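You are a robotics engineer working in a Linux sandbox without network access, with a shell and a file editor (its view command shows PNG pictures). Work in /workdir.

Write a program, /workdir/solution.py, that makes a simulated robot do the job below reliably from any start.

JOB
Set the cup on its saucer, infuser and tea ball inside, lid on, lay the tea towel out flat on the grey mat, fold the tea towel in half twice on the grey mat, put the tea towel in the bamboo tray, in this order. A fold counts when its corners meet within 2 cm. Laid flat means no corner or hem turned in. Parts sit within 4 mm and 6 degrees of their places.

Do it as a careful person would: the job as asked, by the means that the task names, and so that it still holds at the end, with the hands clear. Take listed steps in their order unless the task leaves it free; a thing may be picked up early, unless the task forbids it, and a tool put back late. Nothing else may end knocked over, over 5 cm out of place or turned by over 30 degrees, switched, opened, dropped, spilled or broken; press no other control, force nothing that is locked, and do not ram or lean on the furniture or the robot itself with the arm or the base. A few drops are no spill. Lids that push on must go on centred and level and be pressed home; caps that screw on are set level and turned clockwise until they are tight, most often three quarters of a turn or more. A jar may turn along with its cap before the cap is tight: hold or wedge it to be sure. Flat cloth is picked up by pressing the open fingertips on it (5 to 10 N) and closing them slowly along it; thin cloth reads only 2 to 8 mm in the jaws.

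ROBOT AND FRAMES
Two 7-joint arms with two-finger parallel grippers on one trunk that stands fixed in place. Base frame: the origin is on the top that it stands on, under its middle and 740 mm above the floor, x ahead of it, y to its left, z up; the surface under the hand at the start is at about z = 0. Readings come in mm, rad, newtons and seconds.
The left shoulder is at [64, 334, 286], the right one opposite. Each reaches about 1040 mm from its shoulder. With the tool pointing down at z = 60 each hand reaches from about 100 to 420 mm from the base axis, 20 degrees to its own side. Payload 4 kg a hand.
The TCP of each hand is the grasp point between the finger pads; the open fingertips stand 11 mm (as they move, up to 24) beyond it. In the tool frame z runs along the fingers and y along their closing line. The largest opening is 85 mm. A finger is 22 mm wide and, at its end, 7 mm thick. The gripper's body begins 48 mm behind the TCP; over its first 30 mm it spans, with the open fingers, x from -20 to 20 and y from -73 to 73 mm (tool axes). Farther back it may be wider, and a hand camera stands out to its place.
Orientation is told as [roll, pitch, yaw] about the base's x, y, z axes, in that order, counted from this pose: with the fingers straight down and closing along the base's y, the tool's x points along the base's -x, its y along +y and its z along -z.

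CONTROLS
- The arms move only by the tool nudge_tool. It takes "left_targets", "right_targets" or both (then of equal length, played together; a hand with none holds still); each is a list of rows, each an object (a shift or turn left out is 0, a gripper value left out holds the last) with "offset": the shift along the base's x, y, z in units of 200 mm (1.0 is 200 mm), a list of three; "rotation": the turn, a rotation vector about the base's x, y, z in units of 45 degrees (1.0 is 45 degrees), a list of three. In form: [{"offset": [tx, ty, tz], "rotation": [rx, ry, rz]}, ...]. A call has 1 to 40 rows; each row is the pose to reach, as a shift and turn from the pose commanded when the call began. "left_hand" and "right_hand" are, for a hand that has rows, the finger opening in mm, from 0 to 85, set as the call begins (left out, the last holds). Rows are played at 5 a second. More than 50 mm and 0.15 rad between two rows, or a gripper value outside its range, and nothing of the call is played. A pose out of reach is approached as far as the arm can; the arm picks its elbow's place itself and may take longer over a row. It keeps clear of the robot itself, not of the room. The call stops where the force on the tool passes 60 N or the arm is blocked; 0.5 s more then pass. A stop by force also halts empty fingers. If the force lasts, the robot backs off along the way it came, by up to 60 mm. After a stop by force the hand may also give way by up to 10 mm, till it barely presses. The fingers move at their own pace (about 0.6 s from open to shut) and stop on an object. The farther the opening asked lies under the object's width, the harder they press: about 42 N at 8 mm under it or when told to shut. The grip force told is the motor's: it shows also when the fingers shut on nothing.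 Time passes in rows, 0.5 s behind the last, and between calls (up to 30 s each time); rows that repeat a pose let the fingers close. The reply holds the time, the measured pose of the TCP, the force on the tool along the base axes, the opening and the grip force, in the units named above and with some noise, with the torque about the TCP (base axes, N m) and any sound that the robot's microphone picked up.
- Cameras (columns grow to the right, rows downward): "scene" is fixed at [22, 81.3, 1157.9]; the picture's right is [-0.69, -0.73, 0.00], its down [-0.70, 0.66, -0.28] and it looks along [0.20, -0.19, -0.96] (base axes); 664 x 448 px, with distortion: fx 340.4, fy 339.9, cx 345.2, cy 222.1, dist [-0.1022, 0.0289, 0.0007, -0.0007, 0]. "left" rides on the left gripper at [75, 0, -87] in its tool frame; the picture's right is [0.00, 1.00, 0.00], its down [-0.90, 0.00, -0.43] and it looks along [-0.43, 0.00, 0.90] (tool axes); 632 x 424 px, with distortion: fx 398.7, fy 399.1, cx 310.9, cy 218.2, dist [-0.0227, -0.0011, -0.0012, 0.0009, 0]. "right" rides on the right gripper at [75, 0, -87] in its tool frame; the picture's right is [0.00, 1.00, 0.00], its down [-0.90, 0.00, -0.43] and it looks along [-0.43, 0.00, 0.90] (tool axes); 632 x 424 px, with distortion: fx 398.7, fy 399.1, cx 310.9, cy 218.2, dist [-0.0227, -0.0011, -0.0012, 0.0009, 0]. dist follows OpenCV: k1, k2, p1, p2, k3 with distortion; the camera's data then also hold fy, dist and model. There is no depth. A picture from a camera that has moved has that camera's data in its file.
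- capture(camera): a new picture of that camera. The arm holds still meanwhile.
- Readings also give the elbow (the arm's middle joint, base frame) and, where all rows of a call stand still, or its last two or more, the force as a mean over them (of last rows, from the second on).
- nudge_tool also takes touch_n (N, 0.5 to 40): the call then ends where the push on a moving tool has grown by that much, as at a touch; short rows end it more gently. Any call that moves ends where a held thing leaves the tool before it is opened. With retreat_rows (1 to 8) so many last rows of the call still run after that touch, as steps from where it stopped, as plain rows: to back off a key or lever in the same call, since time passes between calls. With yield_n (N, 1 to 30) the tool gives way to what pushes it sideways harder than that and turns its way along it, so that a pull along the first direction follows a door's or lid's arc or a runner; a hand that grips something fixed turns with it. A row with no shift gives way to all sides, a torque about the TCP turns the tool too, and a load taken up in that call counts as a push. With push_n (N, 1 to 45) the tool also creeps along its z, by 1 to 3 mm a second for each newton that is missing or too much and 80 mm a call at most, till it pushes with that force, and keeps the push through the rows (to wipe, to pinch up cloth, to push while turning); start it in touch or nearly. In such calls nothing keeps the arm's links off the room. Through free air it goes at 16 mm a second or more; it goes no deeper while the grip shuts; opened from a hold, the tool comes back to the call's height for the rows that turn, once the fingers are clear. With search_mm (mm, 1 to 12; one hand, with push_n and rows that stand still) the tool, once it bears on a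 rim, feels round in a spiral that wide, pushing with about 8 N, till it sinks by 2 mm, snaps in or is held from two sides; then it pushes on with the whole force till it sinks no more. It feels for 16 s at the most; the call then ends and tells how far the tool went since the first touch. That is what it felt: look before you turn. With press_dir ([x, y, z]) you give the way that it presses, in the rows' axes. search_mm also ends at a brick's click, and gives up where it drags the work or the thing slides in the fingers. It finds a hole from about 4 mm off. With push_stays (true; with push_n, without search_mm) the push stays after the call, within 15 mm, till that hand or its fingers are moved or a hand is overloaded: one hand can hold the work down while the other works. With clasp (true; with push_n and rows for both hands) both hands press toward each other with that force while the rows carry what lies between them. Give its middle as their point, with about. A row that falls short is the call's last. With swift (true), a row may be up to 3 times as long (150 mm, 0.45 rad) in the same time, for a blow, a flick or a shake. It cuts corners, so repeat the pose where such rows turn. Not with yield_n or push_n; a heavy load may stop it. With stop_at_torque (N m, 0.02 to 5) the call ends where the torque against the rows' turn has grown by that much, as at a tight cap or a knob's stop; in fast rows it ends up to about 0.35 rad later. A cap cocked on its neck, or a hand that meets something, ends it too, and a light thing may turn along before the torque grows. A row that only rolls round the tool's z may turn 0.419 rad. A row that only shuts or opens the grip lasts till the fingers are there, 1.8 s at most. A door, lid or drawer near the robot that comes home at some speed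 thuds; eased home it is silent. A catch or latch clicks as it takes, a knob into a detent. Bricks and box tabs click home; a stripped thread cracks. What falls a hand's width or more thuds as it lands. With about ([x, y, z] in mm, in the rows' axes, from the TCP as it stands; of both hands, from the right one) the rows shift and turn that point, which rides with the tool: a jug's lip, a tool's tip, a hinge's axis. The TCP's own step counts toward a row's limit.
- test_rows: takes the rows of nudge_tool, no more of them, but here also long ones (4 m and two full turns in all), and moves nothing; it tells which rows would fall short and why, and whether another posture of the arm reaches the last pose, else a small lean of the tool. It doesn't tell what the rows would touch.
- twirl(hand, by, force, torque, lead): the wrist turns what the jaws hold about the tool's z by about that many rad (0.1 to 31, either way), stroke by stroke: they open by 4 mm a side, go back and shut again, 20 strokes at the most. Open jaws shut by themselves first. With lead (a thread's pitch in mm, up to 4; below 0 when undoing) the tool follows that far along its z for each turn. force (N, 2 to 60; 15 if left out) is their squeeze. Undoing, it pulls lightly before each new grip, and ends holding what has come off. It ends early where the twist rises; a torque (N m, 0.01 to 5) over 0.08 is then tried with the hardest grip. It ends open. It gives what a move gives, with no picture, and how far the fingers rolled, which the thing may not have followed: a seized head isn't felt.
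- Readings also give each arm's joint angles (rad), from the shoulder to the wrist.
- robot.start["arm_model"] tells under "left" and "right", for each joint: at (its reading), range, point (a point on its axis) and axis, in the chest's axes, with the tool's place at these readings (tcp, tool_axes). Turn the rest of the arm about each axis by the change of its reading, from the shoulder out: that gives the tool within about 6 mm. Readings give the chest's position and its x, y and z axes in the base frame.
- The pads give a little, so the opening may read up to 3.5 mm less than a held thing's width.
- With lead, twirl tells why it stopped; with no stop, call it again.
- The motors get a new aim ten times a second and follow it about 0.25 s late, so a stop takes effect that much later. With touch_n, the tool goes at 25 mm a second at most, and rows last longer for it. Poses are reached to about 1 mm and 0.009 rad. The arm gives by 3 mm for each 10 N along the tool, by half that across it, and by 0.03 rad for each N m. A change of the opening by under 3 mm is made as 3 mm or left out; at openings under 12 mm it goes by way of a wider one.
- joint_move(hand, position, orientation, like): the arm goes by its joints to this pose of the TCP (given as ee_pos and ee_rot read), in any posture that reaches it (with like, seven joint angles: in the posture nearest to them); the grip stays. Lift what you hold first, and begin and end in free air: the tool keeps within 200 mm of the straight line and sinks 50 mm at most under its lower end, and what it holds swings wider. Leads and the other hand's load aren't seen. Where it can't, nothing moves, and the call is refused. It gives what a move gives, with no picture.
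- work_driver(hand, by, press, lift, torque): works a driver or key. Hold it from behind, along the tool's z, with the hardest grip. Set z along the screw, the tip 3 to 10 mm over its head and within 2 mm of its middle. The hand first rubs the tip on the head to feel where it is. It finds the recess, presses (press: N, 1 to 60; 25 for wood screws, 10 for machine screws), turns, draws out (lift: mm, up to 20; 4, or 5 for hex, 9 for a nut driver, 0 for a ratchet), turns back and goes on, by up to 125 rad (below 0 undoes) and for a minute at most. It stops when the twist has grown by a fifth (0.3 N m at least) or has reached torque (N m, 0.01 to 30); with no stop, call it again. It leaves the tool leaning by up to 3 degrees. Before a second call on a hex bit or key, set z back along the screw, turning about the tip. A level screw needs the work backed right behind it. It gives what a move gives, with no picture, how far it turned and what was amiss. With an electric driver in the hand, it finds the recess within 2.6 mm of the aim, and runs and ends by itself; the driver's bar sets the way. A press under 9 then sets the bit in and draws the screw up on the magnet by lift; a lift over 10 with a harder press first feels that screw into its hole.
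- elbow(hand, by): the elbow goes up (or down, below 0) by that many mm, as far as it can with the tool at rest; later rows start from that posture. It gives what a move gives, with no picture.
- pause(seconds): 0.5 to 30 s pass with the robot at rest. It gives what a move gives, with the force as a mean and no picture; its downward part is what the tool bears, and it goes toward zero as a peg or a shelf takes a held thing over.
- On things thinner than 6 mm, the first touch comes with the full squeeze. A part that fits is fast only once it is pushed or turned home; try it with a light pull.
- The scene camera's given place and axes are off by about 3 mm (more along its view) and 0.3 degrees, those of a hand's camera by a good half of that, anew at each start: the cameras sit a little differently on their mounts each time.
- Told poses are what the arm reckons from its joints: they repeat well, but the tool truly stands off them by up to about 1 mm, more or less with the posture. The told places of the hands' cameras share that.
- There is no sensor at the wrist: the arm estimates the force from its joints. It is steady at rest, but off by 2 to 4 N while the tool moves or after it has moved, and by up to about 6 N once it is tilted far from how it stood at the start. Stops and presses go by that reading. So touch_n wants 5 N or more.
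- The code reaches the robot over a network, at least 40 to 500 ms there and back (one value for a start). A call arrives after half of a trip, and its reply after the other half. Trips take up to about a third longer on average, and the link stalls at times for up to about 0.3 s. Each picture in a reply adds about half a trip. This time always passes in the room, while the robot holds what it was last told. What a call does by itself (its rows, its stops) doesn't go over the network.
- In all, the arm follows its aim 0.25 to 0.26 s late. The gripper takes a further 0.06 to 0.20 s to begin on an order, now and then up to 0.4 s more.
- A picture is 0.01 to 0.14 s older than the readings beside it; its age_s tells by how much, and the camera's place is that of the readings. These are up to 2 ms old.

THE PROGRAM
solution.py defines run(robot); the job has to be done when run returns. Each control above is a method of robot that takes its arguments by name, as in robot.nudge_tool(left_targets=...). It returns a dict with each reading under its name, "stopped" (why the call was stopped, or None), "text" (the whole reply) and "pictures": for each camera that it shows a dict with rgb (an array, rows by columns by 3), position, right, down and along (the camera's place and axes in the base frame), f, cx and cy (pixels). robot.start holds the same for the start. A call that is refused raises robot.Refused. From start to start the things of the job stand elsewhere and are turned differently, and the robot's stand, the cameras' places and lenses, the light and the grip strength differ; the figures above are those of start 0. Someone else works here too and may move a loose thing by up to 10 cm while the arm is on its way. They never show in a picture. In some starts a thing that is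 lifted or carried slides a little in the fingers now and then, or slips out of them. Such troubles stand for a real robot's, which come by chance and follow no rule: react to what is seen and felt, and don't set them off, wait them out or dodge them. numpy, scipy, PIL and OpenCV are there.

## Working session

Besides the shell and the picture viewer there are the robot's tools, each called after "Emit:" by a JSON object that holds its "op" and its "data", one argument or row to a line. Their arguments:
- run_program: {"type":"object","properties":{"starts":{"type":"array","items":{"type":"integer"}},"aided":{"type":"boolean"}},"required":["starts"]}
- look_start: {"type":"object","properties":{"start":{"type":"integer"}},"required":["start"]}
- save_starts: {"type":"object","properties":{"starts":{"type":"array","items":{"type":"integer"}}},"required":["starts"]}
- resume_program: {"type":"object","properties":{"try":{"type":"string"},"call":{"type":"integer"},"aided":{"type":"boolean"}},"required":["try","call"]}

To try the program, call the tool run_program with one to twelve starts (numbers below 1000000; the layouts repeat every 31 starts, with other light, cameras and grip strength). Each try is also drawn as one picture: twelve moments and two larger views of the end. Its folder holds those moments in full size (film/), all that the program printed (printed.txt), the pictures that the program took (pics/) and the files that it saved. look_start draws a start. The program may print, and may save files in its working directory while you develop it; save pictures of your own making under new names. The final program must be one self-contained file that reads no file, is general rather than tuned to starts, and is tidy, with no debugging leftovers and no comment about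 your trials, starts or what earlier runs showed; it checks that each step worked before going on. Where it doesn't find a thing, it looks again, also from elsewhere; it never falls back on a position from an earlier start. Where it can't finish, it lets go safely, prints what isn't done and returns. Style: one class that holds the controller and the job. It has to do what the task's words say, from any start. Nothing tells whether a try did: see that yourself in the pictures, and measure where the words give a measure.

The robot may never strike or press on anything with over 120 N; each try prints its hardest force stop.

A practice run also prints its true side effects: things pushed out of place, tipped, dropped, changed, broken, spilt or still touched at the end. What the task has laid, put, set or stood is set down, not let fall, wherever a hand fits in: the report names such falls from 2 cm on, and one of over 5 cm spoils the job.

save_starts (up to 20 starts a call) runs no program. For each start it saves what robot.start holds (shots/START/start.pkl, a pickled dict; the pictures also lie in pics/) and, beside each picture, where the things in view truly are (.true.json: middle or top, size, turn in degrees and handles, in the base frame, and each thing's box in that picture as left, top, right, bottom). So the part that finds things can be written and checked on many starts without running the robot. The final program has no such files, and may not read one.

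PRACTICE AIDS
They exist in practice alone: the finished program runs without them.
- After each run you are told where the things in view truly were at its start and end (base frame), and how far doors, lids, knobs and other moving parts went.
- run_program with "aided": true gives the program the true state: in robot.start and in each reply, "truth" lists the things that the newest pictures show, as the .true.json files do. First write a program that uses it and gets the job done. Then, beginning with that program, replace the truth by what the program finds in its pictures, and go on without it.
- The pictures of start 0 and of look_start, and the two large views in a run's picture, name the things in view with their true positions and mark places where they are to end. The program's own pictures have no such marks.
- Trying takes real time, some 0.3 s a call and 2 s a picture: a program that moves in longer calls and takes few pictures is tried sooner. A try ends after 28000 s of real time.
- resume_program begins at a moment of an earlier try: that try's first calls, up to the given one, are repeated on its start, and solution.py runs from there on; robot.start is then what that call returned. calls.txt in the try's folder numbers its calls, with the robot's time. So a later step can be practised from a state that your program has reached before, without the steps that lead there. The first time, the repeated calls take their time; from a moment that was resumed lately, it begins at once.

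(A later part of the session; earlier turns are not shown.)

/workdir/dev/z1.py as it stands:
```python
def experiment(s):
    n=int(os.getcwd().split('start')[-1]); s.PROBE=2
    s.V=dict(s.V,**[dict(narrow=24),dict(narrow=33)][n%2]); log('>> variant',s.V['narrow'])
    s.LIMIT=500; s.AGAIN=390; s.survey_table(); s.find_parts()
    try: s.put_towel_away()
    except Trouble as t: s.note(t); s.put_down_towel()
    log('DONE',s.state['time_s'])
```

```bash
cd /workdir/dev; wc -l p_*.py harness.py z1.py; cat p_cloth.py
```

```text
  608 p_cloth.py
   96 p_clothvis.py
  334 p_geom.py
   86 p_head.py
  141 p_see.py
  157 p_tea.py
  109 harness.py
    7 z1.py
 1538 total

    # ------------------------------------------------------- looking at the towel

    def site_point(self, across, along, height=0.0):
        """A point given from the middle of the towel's site; across leads from the left hand to the right."""
        return self.site + across * self.across + along * self.along + height * UP

    def look_at_towel(self, hand, point, yaw, distance, height=2.0):
        aim = point + 0.08 * distance * self.heading(yaw)
        return self.see_towel(self.look(hand, aim, yaw, distance, -20 if hand == "left" else -12), point, height)

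    def survey_towel(self, point, distance=570, height=2.0, hand="left"):
        """Look at the towel where it should lie, and search for it if it does not show there whole."""
        towel = self.look_at_towel(hand, point, self.azimuth(-self.across if hand == "left" else -self.along), distance, height)
        return towel if towel and towel["whole"] else self.search_towel(height)

    def search_towel(self, height=2.0):
        """Look for the towel with the right hand, wherever the overhead camera or the last look suggests."""
        self.move({hand: self.retire(hand) for hand in HANDS})
        around = self.site_point(250, -120)
        towel = self.see_towel(self.capture("scene"), around)
        for yaw in (180, 135, 225):
            around = towel["centre"] if towel else around
            towel = self.look_at_towel("right", around, yaw, 530, height) or towel
            if towel and towel["whole"]:
                break
        if not towel:
            raise Trouble("the towel is not to be seen")
        return towel

    # --------------------------------------------------------- pinching the towel

    def table_pose(self, hand, point, yaw, pitch):
        """The pose that sets both fingertips on the table about the point."""
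        return self.make_pose(hand, point * [1, 1, 0] + 11 * np.sin(np.radians(abs(pitch))) * UP, yaw, pitch)

    def pinch_poses(self, hand, point, closing, opening=PINCH):
        """The table poses that close along that line, in reach and clear of all else."""
        poses = []
        for side in (90, -90):
            for pitch in sorted(range(-36, 37, 3), key=abs):
                pose = self.table_pose(hand, point, self.azimuth(closing) + side, pitch)
                if (25 < self.twist(hand, pose) < 335 and self.in_reach(hand, pose)
                        and self.clearance(pose, opening, self.obstacles()) > 1):
                    poses.append(pose)
                    break
        return poses

    def tip_pinches(self, hand, tip, hem=None):
        """Ways to pinch a tip, as (cost, pose); best is to close square to a hem that leaves it in that direction."""
        middle = self.unit(tip["sides"][0] + tip["sides"][1])
        grips = [(40, tip["point"] + 22 * middle, middle), (90, tip["point"] + 20 * middle, np.cross(UP, middle))]
        if tip["score"] > SURE or hem is not None and tip["sides"][0] @ tip["sides"][1] < 0.3:
            for edge in tip["sides"]:
                inward = self.unit(middle - (middle @ edge) * edge)
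                grips += [(deeper + (0 if hem is None or edge @ hem > 0.7 else 70),
                           tip["point"] + (14 + deeper) * edge + 16 * inward, inward) for deeper in (0, 12)]
        return [(cost + 3 * abs(pose[4]) + self.misgiving(pose), pose)
                for cost, point, closing in grips for pose in self.pinch_poses(hand, point, closing)]

    def misgiving(self, pose):
        """A cost for pinching where, and above all how, the fingers have just shut on nothing."""
        return sum(100 + 300 * np.cos(np.radians(pose[3] - miss[3])) ** 2 for miss in self.missed if self.gap(pose, miss) < 22)

    def strain(self, hand, yaw, points):
        """A cost for how near the wrist comes to its stops at those points, and the hand to other things at the last."""
        worst = max(abs(yaw - self.bearing(hand, point) - 180) for point in points)
        room = self.clearance(np.r_[points[-1], yaw, 0, 0], PINCH, self.obstacles())
        return 0.3 * worst + 3 * max(0, worst - 140) + 2 * max(0, -room)

    def approach(self, poses, opening):
        """Bring the opened hands over those poses; any other free hand makes way."""
        for hand in set(HANDS) - set(poses) - self.holding:
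            if self.gap(self.pose(hand), self.rest_pose(hand)) > 20:
                self.go({hand: self.retire(hand)})
        self.go({hand: self.shifted(pose, 150 * UP) for hand, pose in poses.items()}, opening=opening)
        for hand in poses:
            self.straighten(hand)
        self.go({hand: self.shifted(pose, 12 * UP) for hand, pose in poses.items()})

    def pinch(self, poses, opening=PINCH, toward=None):
        """Press the open fingertips on the cloth and shut them.

        If a way is given, the hand follows it as it shuts, so that the finger on that side does not drag the cloth.
        """
        self.approach(poses, opening)
        for hand, pose in poses.items():
            self.holding.add(hand)
            self.move({hand: self.shifted(pose, -10 * UP)}, step=5, rigid=True, touch_n=6)
            if toward is None:
                self.grip([hand], 0, hold=1, push_n=8)
            else:
                for width in (0.7 * opening, 0.41 * opening, 0):
                    shift = (self.width(hand) - max(width, 3)) / 2 * toward
                    self.move({hand: self.shifted(self.pose(hand), shift)}, opening=width, hold=1, rigid=True, push_n=8)
            if self.width(hand) < 0.7:
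                self.missed.append(pose)
            self.check_hold()

    def catch_flap(self, hand, pose):
        """Shut the fingers just above the table; they take a corner that stands up there by its two faces."""
        self.approach({hand: pose}, WIDE)
        self.go({hand: self.shifted(pose, 3 * UP)}, rigid=True)
        self.grip([hand], 0, hold=1)
        if self.width(hand) > 0.7:
            self.holding.add(hand)

    def check_hold(self):
        if not all(0.7 < self.width(hand) < 25 for hand in self.holding):
            raise Trouble("the towel is not in the fingers")

    def carry(self, paths, **options):
        """A move with the towel in the fingers."""
        self.missed.clear()
        self.go(paths, **options)
        self.check_hold()

    def let_go(self, hands, opening=PINCH):
        self.grip(hands, opening)
        self.holding -= set(hands)
        self.move({hand: self.shifted(self.pose(hand), -60 * self.fingers(self.pose(hand))) for hand in hands})

    def put_down_towel(self):
        """Lower whatever still hangs in the fingers onto the site and let go."""
        for hand in sorted(self.holding, key=lambda hand: (self.width(hand) > 0.7, self.pose(hand)[5] > 38)):
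            pose = self.pose(hand)
            hanging = self.holding == {hand} and self.width(hand) > 0.7 and pose[2] > 30
            if hand == "left" and pose[5] > 38:
                if hanging:
                    self.move({hand: [self.turning_pose(), self.side_pose(self.site_point(0, -20, 20), 90, 50)]}, rigid=True)
                self.leave_side()
                continue
            if hanging:
                side = -1 if hand == "left" else 1
                course = self.site_point(60 * side, 120, max(pose[2], 130)), self.site_point(90 * side, -60, 12)
                if self.move({hand: [np.r_[point, pose[3], 0, 0] for point in course]}) == "fell short":
                    self.straighten(hand)
                    self.move({hand: np.r_[course[1], pose[3], 0, 0]})
            self.let_go([hand])
            self.move({hand: self.retire(hand)})

    # -------------------------------------------------------- spreading the towel

    def pair_path(self, stations):
        """Waypoints for both hands from pairs of points; each hand turns with the line between the two."""
        poses = {hand: self.pose(hand) for hand in HANDS}
        start = self.azimuth(poses["right"] - poses["left"])
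        paths = {hand: [] for hand in HANDS}
        for points in stations:
            turn = self.wrapped(self.azimuth(points[1] - points[0]) - start)
            for hand, point in zip(HANDS, points):
                pose = self.eased(hand, np.r_[point, poses[hand][3] + turn, 0.0, 0.0])
                paths[hand].append(self.cleared(hand, pose, PINCH))
        return paths

    @staticmethod
    def station(middle, direction, width):
        return middle - width / 2 * direction, middle + width / 2 * direction

    def pair_station(self):
        left, right = self.pose("left")[:3], self.pose("right")[:3]
        return (left + right) / 2, self.unit((right - left) * [1, 1, 0]), self.gap(left, right)

    def carry_pair(self, middle, direction):
        """Lift what both hands hold and bring it to hang there."""
        start, first, width = self.pair_station()
        turn = self.wrapped(self.azimuth(direction) - self.azimuth(first))
        start[2] = max(start[2], 200)
        self.carry(self.pair_path([
            self.station(start + (middle - start) * share, self.heading(self.azimuth(first) + turn * share), width - 6)
            for share in np.linspace(0, 1, 2 + int(abs(turn) / 30))]))

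    def pull_taut(self):
        """Move the hands apart until the cloth between them pulls; returns their distance."""
        middle, direction, _ = self.pair_station()
        self.move(self.pair_path([self.station(middle, direction, np.hypot(LONG, SHORT))]), step=4.5, touch_n=5)
        self.check_hold()
        return self.pair_station()[2]

    def hem_course(self):
        """The places that the middle of a held short hem passes as the towel is laid.

        The towel is drawn over the table's edge first, so that its far hem trails.
        """
        return [self.site_point(0, along, height)
                for along, height in ((150, 380), (270, 365), (270, 325), (150, 290), (-102, 35), (-140, 20))]

    def hem_stations(self, hand):
        """The points that this hand passes as it lays the towel by a short hem."""
        return [self.station(place, self.across, SHORT - 30)[HANDS.index(hand)] for place in self.hem_course()]

    def lay_by_hem(self, width):
        """Draw the towel, hanging by a short hem, down onto its site; the opened fingers sweep that hem outward."""
        self.go(self.pair_path([self.station(place, self.across, width - 10) for place in self.hem_course()[1:]]), step=38)
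        self.grip(HANDS, PINCH)
        self.holding.clear()
        self.move({hand: [self.shifted(self.pose(hand), -ahead * self.along - 10 * UP) for ahead in (10, 52)]
                   for hand in HANDS}, step=18)

    def lay_for_next_corner(self, width):
        """Draw the towel, hanging by a diagonal or a long hem, down so that a free corner trails onto the site."""
        if width > LONG:
            turn, course = 0, ((-165, 240, 290, 10), (-160, 170, 215, 10), (-135, -20, 100, 15), (-115, -130, 8, 45))
        else:
            turn, course = -35, ((125, 213, 330, 10), (50, 105, 235, 10), (-89, -93, 35, 10), (-115, -130, 8, 10))
        direction = self.heading(self.azimuth(self.across) + turn)
        self.carry(self.pair_path([(self.site_point(*left), self.site_point(*left) + (width - slack) * direction)
                                   for *left, slack in course]))

    def stretch_and_lay(self):
        """Stretch what both hands hold and lay the towel by it, once it is a short hem.

        Until then the right hand moves on from corner to corner, while the left one keeps its hold.
        """
        for _ in range(4):
            self.carry_pair(self.hem_course()[0], self.across)
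            width = self.pull_taut()
            if width < SHORT:
                return self.lay_by_hem(width)
            self.lay_for_next_corner(width)
            self.let_go(["right"])
            self.pinch({"right": self.second_corner("right")})
        raise Trouble("no short hem comes to hand")

    def hems(self, towel):
        """The stretches of the outline that may be free short hems, as (doubt, first tip, second tip)."""
        found = []
        for first, second in permutations(towel["tips"], 2):
            reach = second["point"] - first["point"]
            shortfall = SHORT - np.linalg.norm(reach)
            outline = np.roll(towel["outline"], -first["index"], 0)
            stretch = outline[:(second["index"] - first["index"]) % len(outline) + 1] - first["point"]
            bow = np.abs(self.cross(stretch, self.unit(reach))).max()
            doubt = np.logaddexp(0, [-first["odds"], -second["odds"]]).sum() + max(shortfall, bow) / 60
            if -12 < shortfall < 90 and bow < 45 and doubt < 4 * towel["area"] / (LONG * SHORT) - 0.8:
                found.append((doubt, first, second))
        return found

    def best_hem_hold(self, towel):
        """The best poses in which to take a free short hem, rather the far one, with both hands, or None."""
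        choices = []
        for doubt, *tips in self.hems(towel):
            for order in (tips, tips[::-1]):
                line = self.unit(order[1]["point"] - order[0]["point"])
                turn = self.wrapped(self.azimuth(self.across) - self.azimuth(line))
                if not -55 < turn < 110:
                    continue
                options = [[(cost + self.strain(hand, pose[3] + turn, self.hem_stations(hand)), pose)
                            for cost, pose in self.tip_pinches(hand, order[k], (1 - 2 * k) * line)]
                           for k, hand in enumerate(HANDS)]
                farness = (order[0]["point"] + order[1]["point"] - 2 * towel["centre"]) @ self.along
                choices += [(300 * doubt - farness / 4 + a + b, {"left": left, "right": right})
                            for a, left in options[0] for b, right in options[1]
                            if self.between_hands((left, right), PINCH) > 40]
        return min(choices, key=lambda choice: choice[0])[1] if choices else None

    def take_open_hem(self, towel, side):
        """Take the far (side 1) or near (side -1) hem of a towel that lies almost open.

        A corner that is turned in is caught by its flap if that lies on top.
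        """
        _, across, along, _ = self.frame(towel)
        turn, poses = self.wrapped(self.azimuth(self.across) - self.azimuth(across)), {}

        def easiest(hand, choices):
            return min(choices, key=lambda pose: self.strain(hand, pose[3] + turn, self.hem_stations(hand)) + 3 * abs(pose[4]))

        for hand, corner, edge in zip(HANDS, self.corners(towel)[[3, 2] if side > 0 else [0, 1]], (across, -across)):
            cut, diagonal = self.gap(corner, towel["outline"]).min(), self.unit(edge - side * along)
            choices = self.pinch_poses(hand, corner + cut * diagonal, diagonal, WIDE)
            if cut > FLAP and choices:
< truncated lines 282-357 >
...time, so that none stands up."""
        corners = self.corners(towel)
        for pair in (corners[:2], corners[:1:-1]):
            strokes = {}
            for hand, corner in zip(HANDS, pair):
                outward = self.unit(corner - corners.mean(0))
                choices = [pose for closing in (outward, np.cross(UP, outward))
                           for pose in self.pinch_poses(hand, corner - 8 * outward, closing, 0)]
                if choices:
                    pose = min(choices, key=lambda pose: abs(self.twist(hand, pose) - 180) + 9 * abs(pose[4]))
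                    strokes[hand] = [self.shifted(pose, high * UP - back * outward)
                                     for back, high in ((38, 13), (14, 8), (2, 4), (0, 0), (0, 0), (0, 16))]
            if strokes:
                self.approach({hand: stroke[0] for hand, stroke in strokes.items()}, 0)
                self.move(strokes, step=9, rigid=True)
                self.move({hand: self.way_up(hand) for hand in strokes})

    def spread_towel(self, towel):
        """Lay the towel out flat on its site; returns how it lies.

        It is laid again by a hem for as long as that helps, else it is shaken out from one corner. Laying
        it by the far hem turns it over, which brings a corner that was turned under to the top.
        """
        best, patience, side = 0.0, 0, -1
        for _ in range(24):
            if self.lies_flat(towel, NEARLY):
                self.smooth_corners(towel)
                towel = self.survey_towel(self.site_point(0, 5))
                if self.lies_flat(towel, FLAT):
                    return towel
            share, flaws = towel["area"] / (LONG * SHORT), self.flaws(towel)
            best, patience = (share, 4) if share > best + 0.02 else (best, patience - 1)
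            try:
                if flaws is not None and patience > 0:
                    side = -1 if side > 0 and flaws[:2].max() > FLAP > flaws[2:].max() else 1
                    self.take_open_hem(towel, side)
                else:
                    hold, side = patience > 3 and self.best_hem_hold(towel), -1
                    if not hold:
                        best = 0.0
                        self.drag_by_corner(towel)
                    self.pinch(hold or {"left": self.second_corner("left")})
                self.stretch_and_lay()
            except Trouble as trouble:
                self.note(trouble)
                patience -= 1
            self.put_down_towel()
            towel = self.survey_towel(self.site_point(0, 5))
        raise Trouble("the towel does not lie flat")

    # ---------------------------------------------------------- folding the towel

    def check_fold(self, towel, wanted):
        """The folded towel's outline has to fill a rectangle of about the wanted size."""
        if not towel["whole"]:
            raise Trouble("the folded towel is not to be seen")
        size = self.frame(towel)[3]
        if np.abs(size - wanted - 4).max() > 22 or towel["area"] < 0.8 * size.prod():
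            raise Trouble("the fold came out crooked")
        return towel

    def mismatch(self, stack):
        """How much larger than a quarter of the towel the stack is; layers that lie askew make it so."""
        return (self.frame(stack)[3] - [LONG / 2, SHORT / 2]).max()

    def by_top_layer(self, stack):
        """The stack, with no tip to take but one just inside its open corner, where a narrow pinch lifts the top layer."""
        _, across, along, _ = self.frame(stack)
        tip = {"point": self.corners(stack)[3] + 11 * (across - along), "sides": [-along, across], "score": 0.0, "odds": 0.0}
        return dict(stack, tips=[tip], pinch=self.V["narrow"])

    def fold_once(self, towel):
        """Lift the towel by the middles of its long hems and lay the two halves down together.

        The line between the hands slants a little, to make up for a towel that lies out of square.
        """
        _, across, along, _ = self.frame(towel)
        corners, poses = self.corners(towel), {}
        slant = 1.8 + 70 * self.unit([-1, 1, 1, -1] @ corners) @ self.unit([-1, -1, 1, 1] @ corners)
        self.probe(f"slant {slant:.1f}", False)
        for hand, side, hem in zip(HANDS, (1, -1), (corners[[0, 3]], corners[[1, 2]])):
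            middle = self.between_stripes(towel, hem.mean(0), along, STRIPE_PITCH * LONG, side * across)
            choices = self.pinch_poses(hand, middle + side * (12 * across + slant * along), along)
            if not choices:
                raise Trouble("the long hems are out of reach")
            poses[hand] = min(choices, key=lambda pose: self.heading(pose[3]) @ across)
        self.pinch(poses)
        width = self.pair_station()[2]

        def course(*places):
            return self.pair_path([self.station(self.site_point(0, *place), self.across, width) for place in places])

        self.carry(course((0, 110), (60, 200), (265, 190), (265, 165)), step=30, hold=2)
        self.go(course((150, 137), (10, 16), (-5, 7)), step=25)
        self.let_go(HANDS, 30)
        return self.check_fold(self.survey_towel(self.site_point(0, 85), 470, 6), (SHORT, LONG / 2))

    def side_pose(self, point, swing, lean=SIDE_LEAN, opening=0.0):
        """The left hand's pose with one finger above the other and the lower fingertip at the point.

        The fingers point from the table's far edge toward the robot, unless they are swung from there.
        """
        inward = self.azimuth(-self.along)
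        upward = np.sin(np.radians(lean)) * UP + np.cos(np.radians(lean)) * self.heading(inward + swing)
        yaw = self.make_pose("left", self.site, inward)[3] + swing - 90
        return np.r_[point + opening / 2 * upward, yaw, 0.0, lean]

    def push_to_edge(self, towel, turn):
        """Press on the folded towel and slide it, with that turn, until its short hems stand out over the far edge.

        Returns how it then lies.
        """
        middle, across, _, _ = self.frame(towel)
        turn += self.wrapped(self.azimuth(self.across) - self.azimuth(across))
        goal = self.site_point(0, self.edge + OVERHANG - LONG / 4 + abs(turn) / 15)
        while not self.in_reach("left", self.side_pose(goal + 100 * self.along + 15 * self.across, 0)):
            goal -= 5 * self.across
        pose = self.table_pose("right", middle, self.azimuth(-self.along) - turn / 2, 0)
        self.approach({"right": pose}, OPEN)
        self.move({"right": self.shifted(pose, -25 * UP)}, step=5, rigid=True, touch_n=5)
        self.grip(["right"], OPEN, hold=1, push_n=9)
        self.go({"right": self.pose("right") + np.r_[goal - middle, turn, 0, 0]}, step=13, rigid=True, push_n=9)
        wanted = (SHORT / 2 if abs(turn) > 45 else SHORT, LONG / 2)
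        return self.check_fold(self.survey_towel(goal, 430, 5, "right"), wanted)

    def clamp_hems(self, hems):
        """Take all layers at a point of the overhanging hems. The lower finger first feels for the table's edge."""
        across, reach = (hems - self.site) @ self.across, (hems - self.site) @ self.along

        def beside(along, height, swing=0):
            return self.side_pose(self.site_point(across, along, height), swing, opening=SIDE_OPENING)

        self.go({"left": self.way_up("left"), "right": self.rest_pose("right")}, opening=SIDE_OPENING)
        self.take_posture("left", self.turning_pose(), -0.8)
        self.holding.add("left")
        self.go({"left": [beside(reach + 10, 130, 45), beside(reach + 10, 40), beside(reach + 8, -20)]}, rigid=True)
        if not self.move({"left": beside(self.edge - 15, -20)}, step=4, rigid=True, touch_n=6):
            raise Trouble("the table's edge is not to be felt")
        self.edge += (self.pose("left") - beside(self.edge, -20))[:3] @ self.along
        depth = max(reach - OVERHANG, self.edge)
        self.go({"left": [beside(depth + 4, -17), beside(depth + 4, 0)]}, step=6, rigid=True)
        self.move({"left": self.side_pose(self.site_point(across, depth, 8), 0)}, step=5, opening=0, hold=1, rigid=True)
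        self.check_hold()
        self.probe(f"clamped {reach - self.edge:.0f}")

    def take_line(self, hems, fold):
        """Take the folded towel at both ends of a line from its hems to its first fold, where a pinch holds all layers."""
        self.clamp_hems(hems)
        self.pinch({"right": self.table_pose("right", fold + 8 * self.along, self.azimuth(-self.along), -8)}, 32, self.along)
        self.probe("pinched")

    def lay_over(self, rim, way, across, end):
        """Lift what hangs from the held line, give it a quarter turn and draw it toward the robot over a rim.

        The line then runs that way. Its middle ends so far across, back and up from the rim's place, with the
        left hand's lean as the last figure.
        """
        left, right, V = self.pose("left"), self.pose("right"), self.V
        span, aside = (left - right)[:3] @ self.along, (right - left)[:3] @ self.across
        turn, trail = self.wrapped(self.azimuth(way) - self.azimuth(-self.along)), np.cross(UP, way)
        back, height, lean = end
        above = (left[:3] + right[:3]) / 2 * [1, 1, 0] - 40 * self.along + (rim[2] + 150) * UP
        outside = rim + 40 * trail + 150 * UP
        rising = [(above + share * (outside - above), share * turn, SIDE_LEAN, 0, 0, 10) for share in np.linspace(0, 1, 7)]
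        hanging = [(rim + 40 * trail + V["hang"] * UP, turn, V["lean"], 0, 0, V["low"])]
        sinking = [(rim + across * way - far * trail + high * UP, turn, *rest) for far, high, *rest in (
            (60, V["hang"] - 27, V["lean"], 10, 0, V["low"]), (back - 40, height + 14, lean + 4, V["roll"], 6, 10),
            (back, height, lean, V["roll"], 10, rim[2] + height - rim[2] / 7 - 8))]
        passed = np.linspace(hanging[0][0], sinking[-1][0], 8) - span / 2 * way
        most = next((lean for lean in range(70, 36, -2)
                     if all(self.in_reach("left", self.side_pose(point, turn, lean)) for point in passed)), 36)
        for keys in (rising + hanging, sinking):
            paths = {hand: [] for hand in HANDS}
            for place, swing, lean, roll, ahead, low in keys:
                line = self.heading(self.azimuth(-self.along) + swing)
                point = place + span / 2 * line + (aside + ahead) * np.cross(UP, line) - low * UP
                paths["left"].append(self.side_pose(place - span / 2 * line, swing, min(lean, most + max(turn - swing, 0) / 4)))
                paths["right"].append(self.eased("right", np.r_[point, right[3] + swing, 0, roll]))
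            self.carry(paths, step=22, hold=2, rigid=True)
            self.probe("over")
        self.let_go(["right"], 22)
        self.leave_side()

    def leave_side(self):
        """Draw the left hand, which lies on its side, out of the cloth and set it upright."""
        pose = self.pose("left")
        self.grip(["left"], self.V["open"])
        self.holding.discard("left")
        swing, back = self.wrapped(pose[3] + 90 - self.azimuth(-self.along)), -self.heading(pose[3] + 90)
        path = [self.side_pose(pose[:3] + far * back + high * UP, swing, pose[5] - upright)
                for far, high, upright in ((26, 14, 7), (30, 60, 12), (10, 160, 12))]
        self.move({"left": path + [self.turning_pose()] * int(swing < 60)}, step=18, rigid=True)
        self.take_posture("left", self.rest_pose("left"))

    def turning_pose(self):
        """Where the left hand is laid on its side, or set upright again."""
        return self.side_pose(self.site_point(0, 170, 170), 90, 55)

    def fold_again(self, sheet):
        """Lift the folded sheet by its middle line and lay the two halves down together.

        The left hand holds a little off the middle, since one half goes round its finger.
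        """
        sheet = self.push_to_edge(sheet, 0)
        _, across, along, _ = self.frame(sheet)
        corners = self.corners(sheet)
        fold = self.between_stripes(sheet, corners[:2].mean(0), across, STRIPE_PITCH * SHORT, along)
        self.take_line(corners[2:].mean(0) + self.V["off"] * across, fold + self.V["roff"] * across)
        shift = min(30, self.outside(self.tray, self.site_point(0, 90)) - LONG / 4 - 18)
        self.lay_over(self.site_point(30, self.edge), self.across, shift - 30, (205, 12, 52))
        return self.check_fold(self.survey_towel(self.site_point(shift, 85), 400, 10), (LONG / 2, SHORT / 2))

    # --------------------------------------------------- putting the towel away

    def lay_in_tray(self, stack):
        """Lift the folded towel by its last fold and draw it over the tray's far rim."""
        stack = self.push_to_edge(stack, -90)
        across = self.frame(stack)[1]
        self.tray = self.find_tray([self.look("right", self.tray["centre"], self.azimuth(-self.along), 480)]) or self.tray
        way = self.heading(self.azimuth(self.across) + (self.tray["yaw"] - self.azimuth(self.across) + 45) % 90 - 45)
        fold, _, _, hems = self.corners(stack)
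        self.take_line(hems + self.V["in_l"] * across, fold + self.V["in_r"] * across)
        rim = self.tray["centre"] + self.tray["half"][1] * np.cross(UP, way) + self.tray["top"] * UP
        self.lay_over(rim + 8 * way, way, 0, (186, -6, 38))
        stack = self.check_fold(self.survey_towel(self.tray["centre"], 370, 14, "right"), (LONG / 2, SHORT / 2))
        if self.outside(self.tray, stack["outline"]).max() > -4:
            raise Trouble("the towel lies on the tray's rim")
        return stack

    # -------------------------------------------------------------------- the job

    def put_towel_away(self):
        """Spread and fold the towel and put it in the tray. If its corners do not meet, it is spread out anew."""
        self.plan_site()
        towel = self.search_towel()
        for allowed in self.V["allowed"]:
            towel = self.spread_towel(towel)
            try:
                stack = self.fold_again(self.fold_once(towel))
                if self.mismatch(stack) < allowed:
                    stack = self.lay_in_tray(stack)
                    if self.mismatch(stack) < allowed + 2 and not self.again():
                        return
                self.note("the corners do not meet")
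                towel = self.by_top_layer(stack)
            except Trouble as trouble:
                self.note(trouble)
                self.put_down_towel()
                towel = self.search_towel()
        raise Trouble("the towel does not come out neatly folded")

    def run(self):
        jobs = ["put the tea set together", "lay out, fold and put away the towel"]
        try:
            self.survey_table()
            self.assemble()
            jobs.pop(0)
            self.put_towel_away()
        except (Trouble, self.robot.Refused) as trouble:
            print(f"Not done: {'; '.join(jobs)} ({trouble}).")
            self.put_down_towel()
        self.move({hand: self.retire(hand) for hand in HANDS})
```

```bash
cd /workdir/dev; sed -n 280,360p p_cloth.py; cat p_head.py; cat harness.py z1.py mk.sh
```

```text
            self.pinch(poses)

    def drag_by_corner(self, towel):
        """Hang the towel from its likeliest corner in the right hand and draw it out over the mat."""
        start, end = self.site_point(-120, 130, 480), self.site_point(265, -235, 8)
        choices = []
        for tip in towel["tips"]:
            turn = self.wrapped(self.azimuth(start - end) - self.azimuth(tip["sides"][0] + tip["sides"][1]))
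            merit = 150 * tip["odds"] - 2 * max(0, self.outside(self.mat, tip["point"]) + 20) + self.random.uniform(0, 80)
            for cost, pose in self.tip_pinches("right", tip):
                yaw = self.make_pose("right", (start + end) / 2, pose[3] + turn)[3]
                choices.append((cost + self.strain("right", yaw, (start, end)) - merit, pose, yaw))
        if not choices:
            raise Trouble("no part of the towel is in reach")
        _, pose, yaw = min(choices, key=lambda choice: choice[0])
        self.pinch({"right": pose}, towel.get("pinch", PINCH))
        above = np.r_[(pose[:2] + self.site[:2]) / 2, 440]
        self.carry({"right": [self.raised("right", 200), np.r_[above, (pose[3] + yaw) / 2, 0, 0], np.r_[start, yaw, 0, 0]]})
        self.carry({"right": np.r_[end, yaw, 0, 0]})

    def second_corner(self, hand):
        """A pinch for the free hand: best a corner a short hem away from the held one.

        The left hand, which begins, may also take the far end; the right one takes a corner that trails.
        """
        view = (self.site_point(25, -30), 180, 570) if hand == "left" else (self.site_point(70, 40), 215, 450)
        towel = self.look_at_towel(hand, *view)
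        held, choices = self.pose(OTHER[hand]), []
        for tip in towel["tips"] if towel else []:
            line = (tip["point"] - held[:3]) * (1 if hand == "right" else -1)
            distance = self.gap(tip["point"], held)
            if hand == "left":
                merit = 2 * distance + 300 * (tip["score"] > 0.8 and distance < LONG)
            elif line @ self.along > 110 and distance < LONG + 15:
                merit = -2 * abs(distance - SHORT + 20)
            else:
                continue
            turn = self.azimuth(self.across) - self.azimuth(line)
            merit += 100 * tip["odds"]
            choices += [(cost + self.strain(hand, pose[3] + turn, self.hem_stations(hand)) - merit, pose)
                        for cost, pose in self.tip_pinches(hand, tip, self.unit(held[:3] - tip["point"]))
                        if distance > 160 and self.between_hands((pose, held), PINCH) > 30]
        if not choices:
            raise Trouble("no second corner is in reach")
        return min(choices, key=lambda choice: choice[0])[1]

    def flaws(self, towel):
        """How far the outline falls short at each corner of a towel that lies almost open on its site, or None."""
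        _, across, _, size = self.frame(towel)
        if np.abs(size - [SHORT, LONG]).max() > 35 or across @ self.across < 0.94 or towel["area"] < 0.9 * size.prod():
            return None
        return self.gap(self.corners(towel)[:, None], towel["outline"]).min(1)

    def lies_flat(self, towel, slack):
        """Whether the towel lies open on its site, with no corner or hem turned in by more than the slack."""
        middle, across, _, _ = self.frame(towel)
        offset, outline = middle - self.site, towel["outline"]
        if (self.flaws(towel) is None or across @ self.across < 0.98 or abs(offset @ self.across) > 35
                or offset @ self.along < -50 or self.outside(self.mat, outline).max() > 4):
            return False
        corners = self.corners(towel)
        sides = self.gap(corners, np.roll(corners, -1, 0))
        border = np.linspace(corners, np.roll(corners, -1, 0), 12, endpoint=False).reshape(-1, 1, 3)
        return (self.gap(border, outline).min(1).max() < slack
                and (sides - [SHORT, LONG, SHORT, LONG]).reshape(2, 2).mean(0).min() > -15)

    def smooth_corners(self, towel):
        """Stroke the corners outward and press them down, two at a time, so that none stands up."""
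        corners = self.corners(towel)
        for pair in (corners[:2], corners[:1:-1]):
            strokes = {}
            for hand, corner in zip(HANDS, pair):
                outward = self.unit(corner - corners.mean(0))
                choices = [pose for closing in (outward, np.cross(UP, outward))
                           for pose in self.pinch_poses(hand, corner - 8 * outward, closing, 0)]
                if choices:
                    pose = min(choices, key=lambda pose: abs(self.twist(hand, pose) - 180) + 9 * abs(pose[4]))
                    strokes[hand] = [self.shifted(pose, high * UP - back * outward)
                                     for back, high in ((38, 13), (14, 8), (2, 4), (0, 0), (0, 0), (0, 16))]
            if strokes:
                self.approach({hand: stroke[0] for hand, stroke in strokes.items()}, 0)
"""Assemble a tea cup on its saucer, then spread, fold and put away a tea towel.

Lengths are in mm and angles in degrees, in the robot's base frame. A hand's pose
is the vector [x, y, z, yaw, pitch, roll] of its shut fingertips: pitch leans the
fingers toward the azimuth yaw (away from the hand camera) and roll leans them
along their closing line.
"""
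from itertools import permutations, product

import cv2
import numpy as np
from scipy.spatial.transform import Rotation

HANDS = ("left", "right")
OTHER = {"left": "right", "right": "left"}
UP = np.array([0.0, 0.0, 1.0])

# The robot.
TOOL_DOWN = np.diag([-1.0, 1.0, -1.0])
TIP = 24.0                      # shut fingertips beyond the TCP
WRIST = 334.0                   # wrist joint behind the fingertips
UPPER_ARM, FOREARM = 421.0, 314.0
CAMERA_PLACE = np.array([75.0, 0.0, -87.0 - TIP])
CAMERA_AXIS = np.array([-0.43, 0.0, 0.903])
OPEN = 85.0
REST = {"left": np.array([430.0, 225.0, 240.0]), "right": np.array([490.0, -535.0, 300.0])}

# Where both hands reach well, and the views that cover the table round it: hand, point, yaw, distance, pitch.
WORK = np.array([350.0, -200.0, 0.0])
VIEWS = (("left", (350, -200, 0), 135, 570, -20), ("right", (545, -430, 0), 180, 530, -12),
         ("left", (140, 30, 20), 165, 440, -12))
ELSEWHERE = np.array([[0, 0, 0], [70, 60, 0], [40, -90, 0]])

# A hue is log(R/G), log(B/G) against the mat's grey.
GREY, BAMBOO = (0.0, 0.0), (0.12, -0.39)

# The tea set; heights count from each part's foot. An edge is a ring (radius, height, rounding), with
# the rounding negative where it faces inward. "grip" is how high the fingertips go and what width they
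# meet; "seat" is what the part goes on, how high its foot then is, and how much higher is a miss.
PARTS = {
    "saucer": {"radius": 52, "height": 15, "hue": (0.33, -0.08), "bright": 0, "edges": [(50.8, 12.0, 1.0)]},
    "cup": {"radius": 30, "height": 70, "hue": (-0.15, -0.04), "bright": 1,
            "edges": [(27.7, 68.7, 2.1), (26.5, 69.3, -0.5), (19.5, 19.3, 10.0)],
            "grip": (36, 60), "seat": ("saucer", 5, 2.5)},
    "infuser": {"radius": 30, "height": 49, "hue": GREY, "bright": 1,
                "edges": [(28.5, 48.3, 1.0), (22.7, 48.4, -1.0), (19.4, 2.5, 4.0)],
                "grip": (35, 58), "seat": ("cup", 32, 4)},
    "ball": {"radius": 13, "height": 24, "hue": (-0.05, -0.32), "bright": 0, "edges": [(0.0, 12.3, 12.6)],
             "grip": (7, 24), "seat": ("infuser", 5, None)},
    "lid": {"radius": 30, "height": 30, "hue": (-0.14, -0.02), "bright": 1, "edges": [(27.8, 9.0, 2.2)],
            "grip": (16, 16), "seat": ("infuser", 42, 4)},
}
TRAY_FLOOR = 4.0
ORDER = ("cup", "infuser", "ball", "lid")

# The towel: its sides and, as shares of a side, where the first white stripe runs and how far apart they are.
LONG, SHORT = 360.0, 300.0
STRIPE, STRIPE_PITCH = 0.08, 0.12
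SURE = 0.6                      # stripe score from which a tip is taken for a corner
FLAT, FLAP, NEARLY = 9.0, 11.5, 17.0            # how far a hem may fall short: flat, turned in, worth smoothing
PINCH, WIDE = 37.0, 62.0        # openings for a pinch
SIDE_LEAN, SIDE_OPENING = 58.0, 52.0            # of the hand that takes hems from the side
OVERHANG = 18.0                 # of those hems over the table's edge


class Trouble(Exception):
    """A step did not work out."""


class TeaService:
    """The controller and the job."""

    def __init__(self, robot):
        self.robot = robot
        self.state = robot.start
        self.shoulder = {"left": np.array([60.0, 330.0, 286.0]), "right": np.array([60.0, -330.0, 286.0])}
        self.holding = set()
        self.grey = {}
        self.fixtures = [self.post([0, 0], 50, 160), self.post([0, 0], 25, 1000), self.post(self.shoulder["right"], 82, 700)]
        self.feet, self.stacked, self.missed = {}, [], []
        self.mat = self.tea_tray = self.tray = self.site = self.across = self.along = self.edge = None
        self.random = np.random.default_rng(0)

    @staticmethod
    def note(trouble):
        print(f"Trying again: {trouble}.")


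import time, os, pickle, traceback
np.set_printoptions(suppress=True, precision=1, linewidth=200)
_LOG = open('log.txt', 'w')
def log(*a): print(*a, file=_LOG, flush=True)
_Q = np.sqrt(.5)
def UV(p): return np.array([_Q*(p[0]-p[1]), _Q*(p[0]+p[1]), p[2]])
def WW(u, v, z=0): return np.array([_Q*(u+v), _Q*(v-u), z])
class Dev(TeaService):
    def __init__(s, robot):
        s.n = 0; s.tr = robot.start.get('truth'); s.k = 0; s.things = {}; s.T0=time.time()
        s.note_truth(robot.start)
        super().__init__(robot)
        if 'left_ee_pos' not in s.state: s.command('pause', seconds=.5)
    def note_truth(s, r):
        for x in r.get('truth') or []: s.things[x['name']] = x
    def command(s, name, **k):
        t = time.time(); r = super().command(name, **k); s.n += 1; s.note_truth(r)
        if name == 'capture':
            x = s.things.get('tea towel')
            log(f'#{s.n} cap', k['camera'], *([[UV(c).round().astype(int).tolist() for c in x['own_corners']], x['lies_open'], x['top_z']] if x and r.get('truth') else []))
        else:
            ex = [l[:90] for l in r['text'].split('\n') if not l.startswith(('left', 'right', 'chest', 'time'))]
            hs = [h for h in HANDS if h+'_targets' in k or k.get('hand') == h]
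            if name in ('joint_move', 'elbow'): ex.append(r[k['hand']+'_joint angles'])
            log(f"#{s.n} t={r.get('time_s')}", name if name!='nudge_tool' else '', *[f"{h[0].upper()}{UV(s.pose(h))} tw{s.twist(h,s.pose(h)):.0f} {s.pose(h)[4:].round()} w{s.width(h)} F{np.array(r[h+'_wrist_force']).round().astype(int)}" +(f" E{UV(r['right_elbow']).round()}" if h=='right' else '') for h in hs], *ex)
        return r
    def move(s, *a, **k):
        r = super().move(*a, **k)
        if r == 'fell short': log('   FELL SHORT', {h: UV(np.atleast_2d(p)[-1]) for h, p in a[0].items()}, {h: s.state[h+'_joint angles'] for h in a[0]})
        return r
    def see_towel(s, picture, around, *a, **k):
        t = super().see_towel(picture, around, *a, **k); s.k += 1
        if t:
            im, seen, org = s.top_view(picture, "rgb", [t['centre'][0], t['centre'][1], 2], 270)
            im = im[:, :, ::-1].copy(); im[~seen] //= 2
            px = lambda p: tuple((p-org)[:2].round().astype(int).tolist())
            x = s.things.get('tea towel'); cs = np.array(x['own_corners']) if x else np.zeros((0, 3))
            for c in cs: cv2.circle(im, px(c), 6, (0, 0, 255), 1)
            im = im[::-1].copy()
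            for tip in t['tips']:
                q = px(tip['point']); q = (q[0], im.shape[0]-1-q[1]); cv2.circle(im, q, 2, (0, 255, 0), -1)
                if tip['odds'] > -1.2: cv2.putText(im, f"{tip['odds']:.1f}", q, 0, .6, (0, 255, 255), 2)
            cv2.imwrite(f'v{s.k:02d}_{s.n}.png', im)
            pickle.dump(dict(picture={k: v for k, v in picture.items() if k != 'tones'}, around=around, cs=cs, open=x and x['lies_open']), open(f'v{s.k:02d}_{s.n}.pkl', 'wb'))
            log('   seen', s.k, 'whole', t['whole'], 'area %.3f' % (t['area']/LONG/SHORT), [(UV(p['point'])[:2].round().astype(int).tolist(), round(float(p['score']), 2)) for p in t['tips'] if p['score'] > .35])
        return t
    def truth_site(s):
        T = {x['name']: x for x in pickle.load(open('/workdir/dev/truths.pkl', 'rb'))[int(os.getcwd().split('start')[-1]) % 31]}
        s.across = s.heading(-45); s.along = s.heading(45)
        s.mat = s.block(T['grey mat']['top'], 135, (430, 270), 0, 0)
        s.tray = s.block(T['bamboo tray']['centre'], T['bamboo tray']['yaw'], (120, 120), 18, 28)
        c = np.mean([T[n]['centre'] for n in ('tall tea cup', 'tea ball')], 0); sa = np.array(T['wooden saucer']['centre'])
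        lo = max(UV(sa)[0]+52, UV(c)[0]+115); hi = UV(s.tray['centre'])[0]-124
        s.site = WW((lo+hi)/2, UV(s.mat['centre'])[1]+270-196); log('site', UV(s.site))
        s.tea_tray = s.block(c, T['tall tea cup']['yaw'], (100, 100), 10, 14); s.feet = {'saucer': sa*[1,1,0], 'lid': np.r_[sa[:2], 79]}
        s.mat_edge = (s.mat['centre']-s.site)@s.along+270; s.edge = s.mat_edge+20; s.free_side = (s.tea_tray['centre']-s.site)@s.across+110
        import json; s.grey = s.grey or {}
    def check_fold(s, t, w, *a):
        import sys; who = sys._getframe(1).f_code.co_name
        if t: f = s.frame(t); log('   fold size', f[3], 'fill %.3f' % (t['area']/f[3].prod()), 'at', UV(f[0]), 'az %.1f' % s.azimuth(f[1]))
        x = s.things.get('tea towel')
        if x and s.tr and t:
            c = np.array(x['own_corners'])[getattr(s, 'roles', [0,1,2,3])]; e = np.linalg.norm(c[:, None]-c[None], axis=-1)
            if who == 'fold_once' or w[0] > 250: d = np.array([c[0]-c[1], c[3]-c[2]])@np.array([f[1], f[2], UP]).T; m = max(e[0, 1], e[2, 3])
            else: B = [f[1], -f[2]]; d = (c-c.mean(0)*[1,1,0])@np.array(B+[UP]).T; m = e.max()
            log('   TRUE', who, 'spread', round(m), d.T.round().astype(int).tolist(), x['lies_open'], x['top_z'])
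        return super().check_fold(t, w, *a)
    def lies_flat(s, t, slack):
        r = super().lies_flat(t, slack); x = s.things.get('tea towel')
        if s.state['time_s'] > getattr(s, 'LIMIT', 1e9) and slack != FLAT: raise Trouble('time')
        if t['area'] > .85*LONG*SHORT:
            f = s.frame(t); c = s.corners(t); true = ''
            if x and s.tr:
                cs = np.array(x['own_corners']); k = [np.argmin(s.gap(cs, p)) for p in c]; s.roles = [k[i] for i in (3, 0, 1, 2)]
                true = ' '.join('%d/%d' % ((p-cs[i])@s.unit(p-f[0]), cs[i][2]) for p, i in zip(c, k))
            log('   FLAT?' if slack == FLAT else '   near?', r, x and x['lies_open'], s.gap(c, np.roll(c, -1, 0)).round(), UV(f[0]-s.site)[:2].round(), 'az %.0f' % s.azimuth(f[1]), 'gaps', s.gap(c[:, None], t['outline']).min(1).round(), true)
        return r
    def see_part(s, picture, name, near, reach, loose=False):
        N = {'saucer':'wooden saucer','cup':'tall tea cup','infuser':'tea infuser','ball':'tea ball','lid':'tea cup lid'}
        r = super().see_part(picture, name, near, reach, loose); x = s.things.get(N[name])
        log('   see', name, reach, 'at', r[0], 'tilt %.1f match %.2f' % r[1:], 'err', x and r[0]-np.r_[x['centre'][:2], x['centre'][2]-PARTS[name]['height']/2], x and x['tilt'])
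        return r
    def plan_site(s):
        super().plan_site(); log('site', UV(s.site), 'az %.1f' % s.azimuth(s.across), 'mat', UV(s.mat['centre']), 'tray', UV(s.tray['centre']), s.tray['yaw'])
    V = dict(off=13, roff=1.5, open=16, lean=62, hang=112, low=10, roll=25, in_l=15, in_r=10, narrow=24, allowed=(4.5, 4.5, 5.5, 7, 16)); PROBE = False
    def again(s): log('!! GOOD'); return s.state['time_s'] < getattr(s, 'AGAIN', 0)
    def probe(s, what, look=True):
        if not look: log('   PROBE', what)
        elif s.PROBE:
            s.capture('left' if 'left' in s.holding else 'right'); x = s.things['tea towel']; (print if s.PROBE is True else log)('   PROBE', what, s.n, *[f"{h[0]}{s.width(h)} {UV(s.pose(h)).round()}" for h in sorted(s.holding)], [UV(c).round().astype(int).tolist() for c in np.array(x['own_corners'])[getattr(s, 'roles', [0,1,2,3])]])
    def note(s, t): log('!! trouble', t)
def traced(*names):
    for n in names:
        def wrap(f, n=n):
            def g(s, *a, **k):
                log('>>', n, *[x for x in a if isinstance(x, (str, int, float))]); r = f(s, *a, **k)
                if isinstance(r, (bool, float, np.floating, np.bool_)): log('<<', n, r)
                return r
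            return g
        if hasattr(Dev, n): setattr(Dev, n, wrap(getattr(Dev, n)))
def run(robot):
    s = Dev(robot)
    try: experiment(s)
    except Exception: log(traceback.format_exc()); print('EXC', traceback.format_exc()[-300:])
    log('real', round(time.time()-s.T0))
traced('smooth_corners')
traced('find_parts','pick_up','set_down','put_back','check_stack','line_up','drag_by_corner','stretch_and_lay','pinch','pull_taut','lay_for_next_corner','lay_by_hem','search_towel','fold_once','fold_again','lay_in_tray','second_corner','best_hem_hold','take_open_hem','catch_flap')
def experiment(s):
    n=int(os.getcwd().split('start')[-1]); s.PROBE=2
    s.V=dict(s.V,**[dict(narrow=24),dict(narrow=33)][n%2]); log('>> variant',s.V['narrow'])
    s.LIMIT=500; s.AGAIN=390; s.survey_table(); s.find_parts()
    try: s.put_towel_away()
    except Trouble as t: s.note(t); s.put_down_towel()
    log('DONE',s.state['time_s'])
cd /workdir/dev; cat p_head.py p_geom.py p_see.py p_tea.py p_clothvis.py p_cloth.py $(ls p_more*.py 2>/dev/null) harness.py site_truth.py $1 > ../solution.py; python3 -m py_compile ../solution.py; date
```

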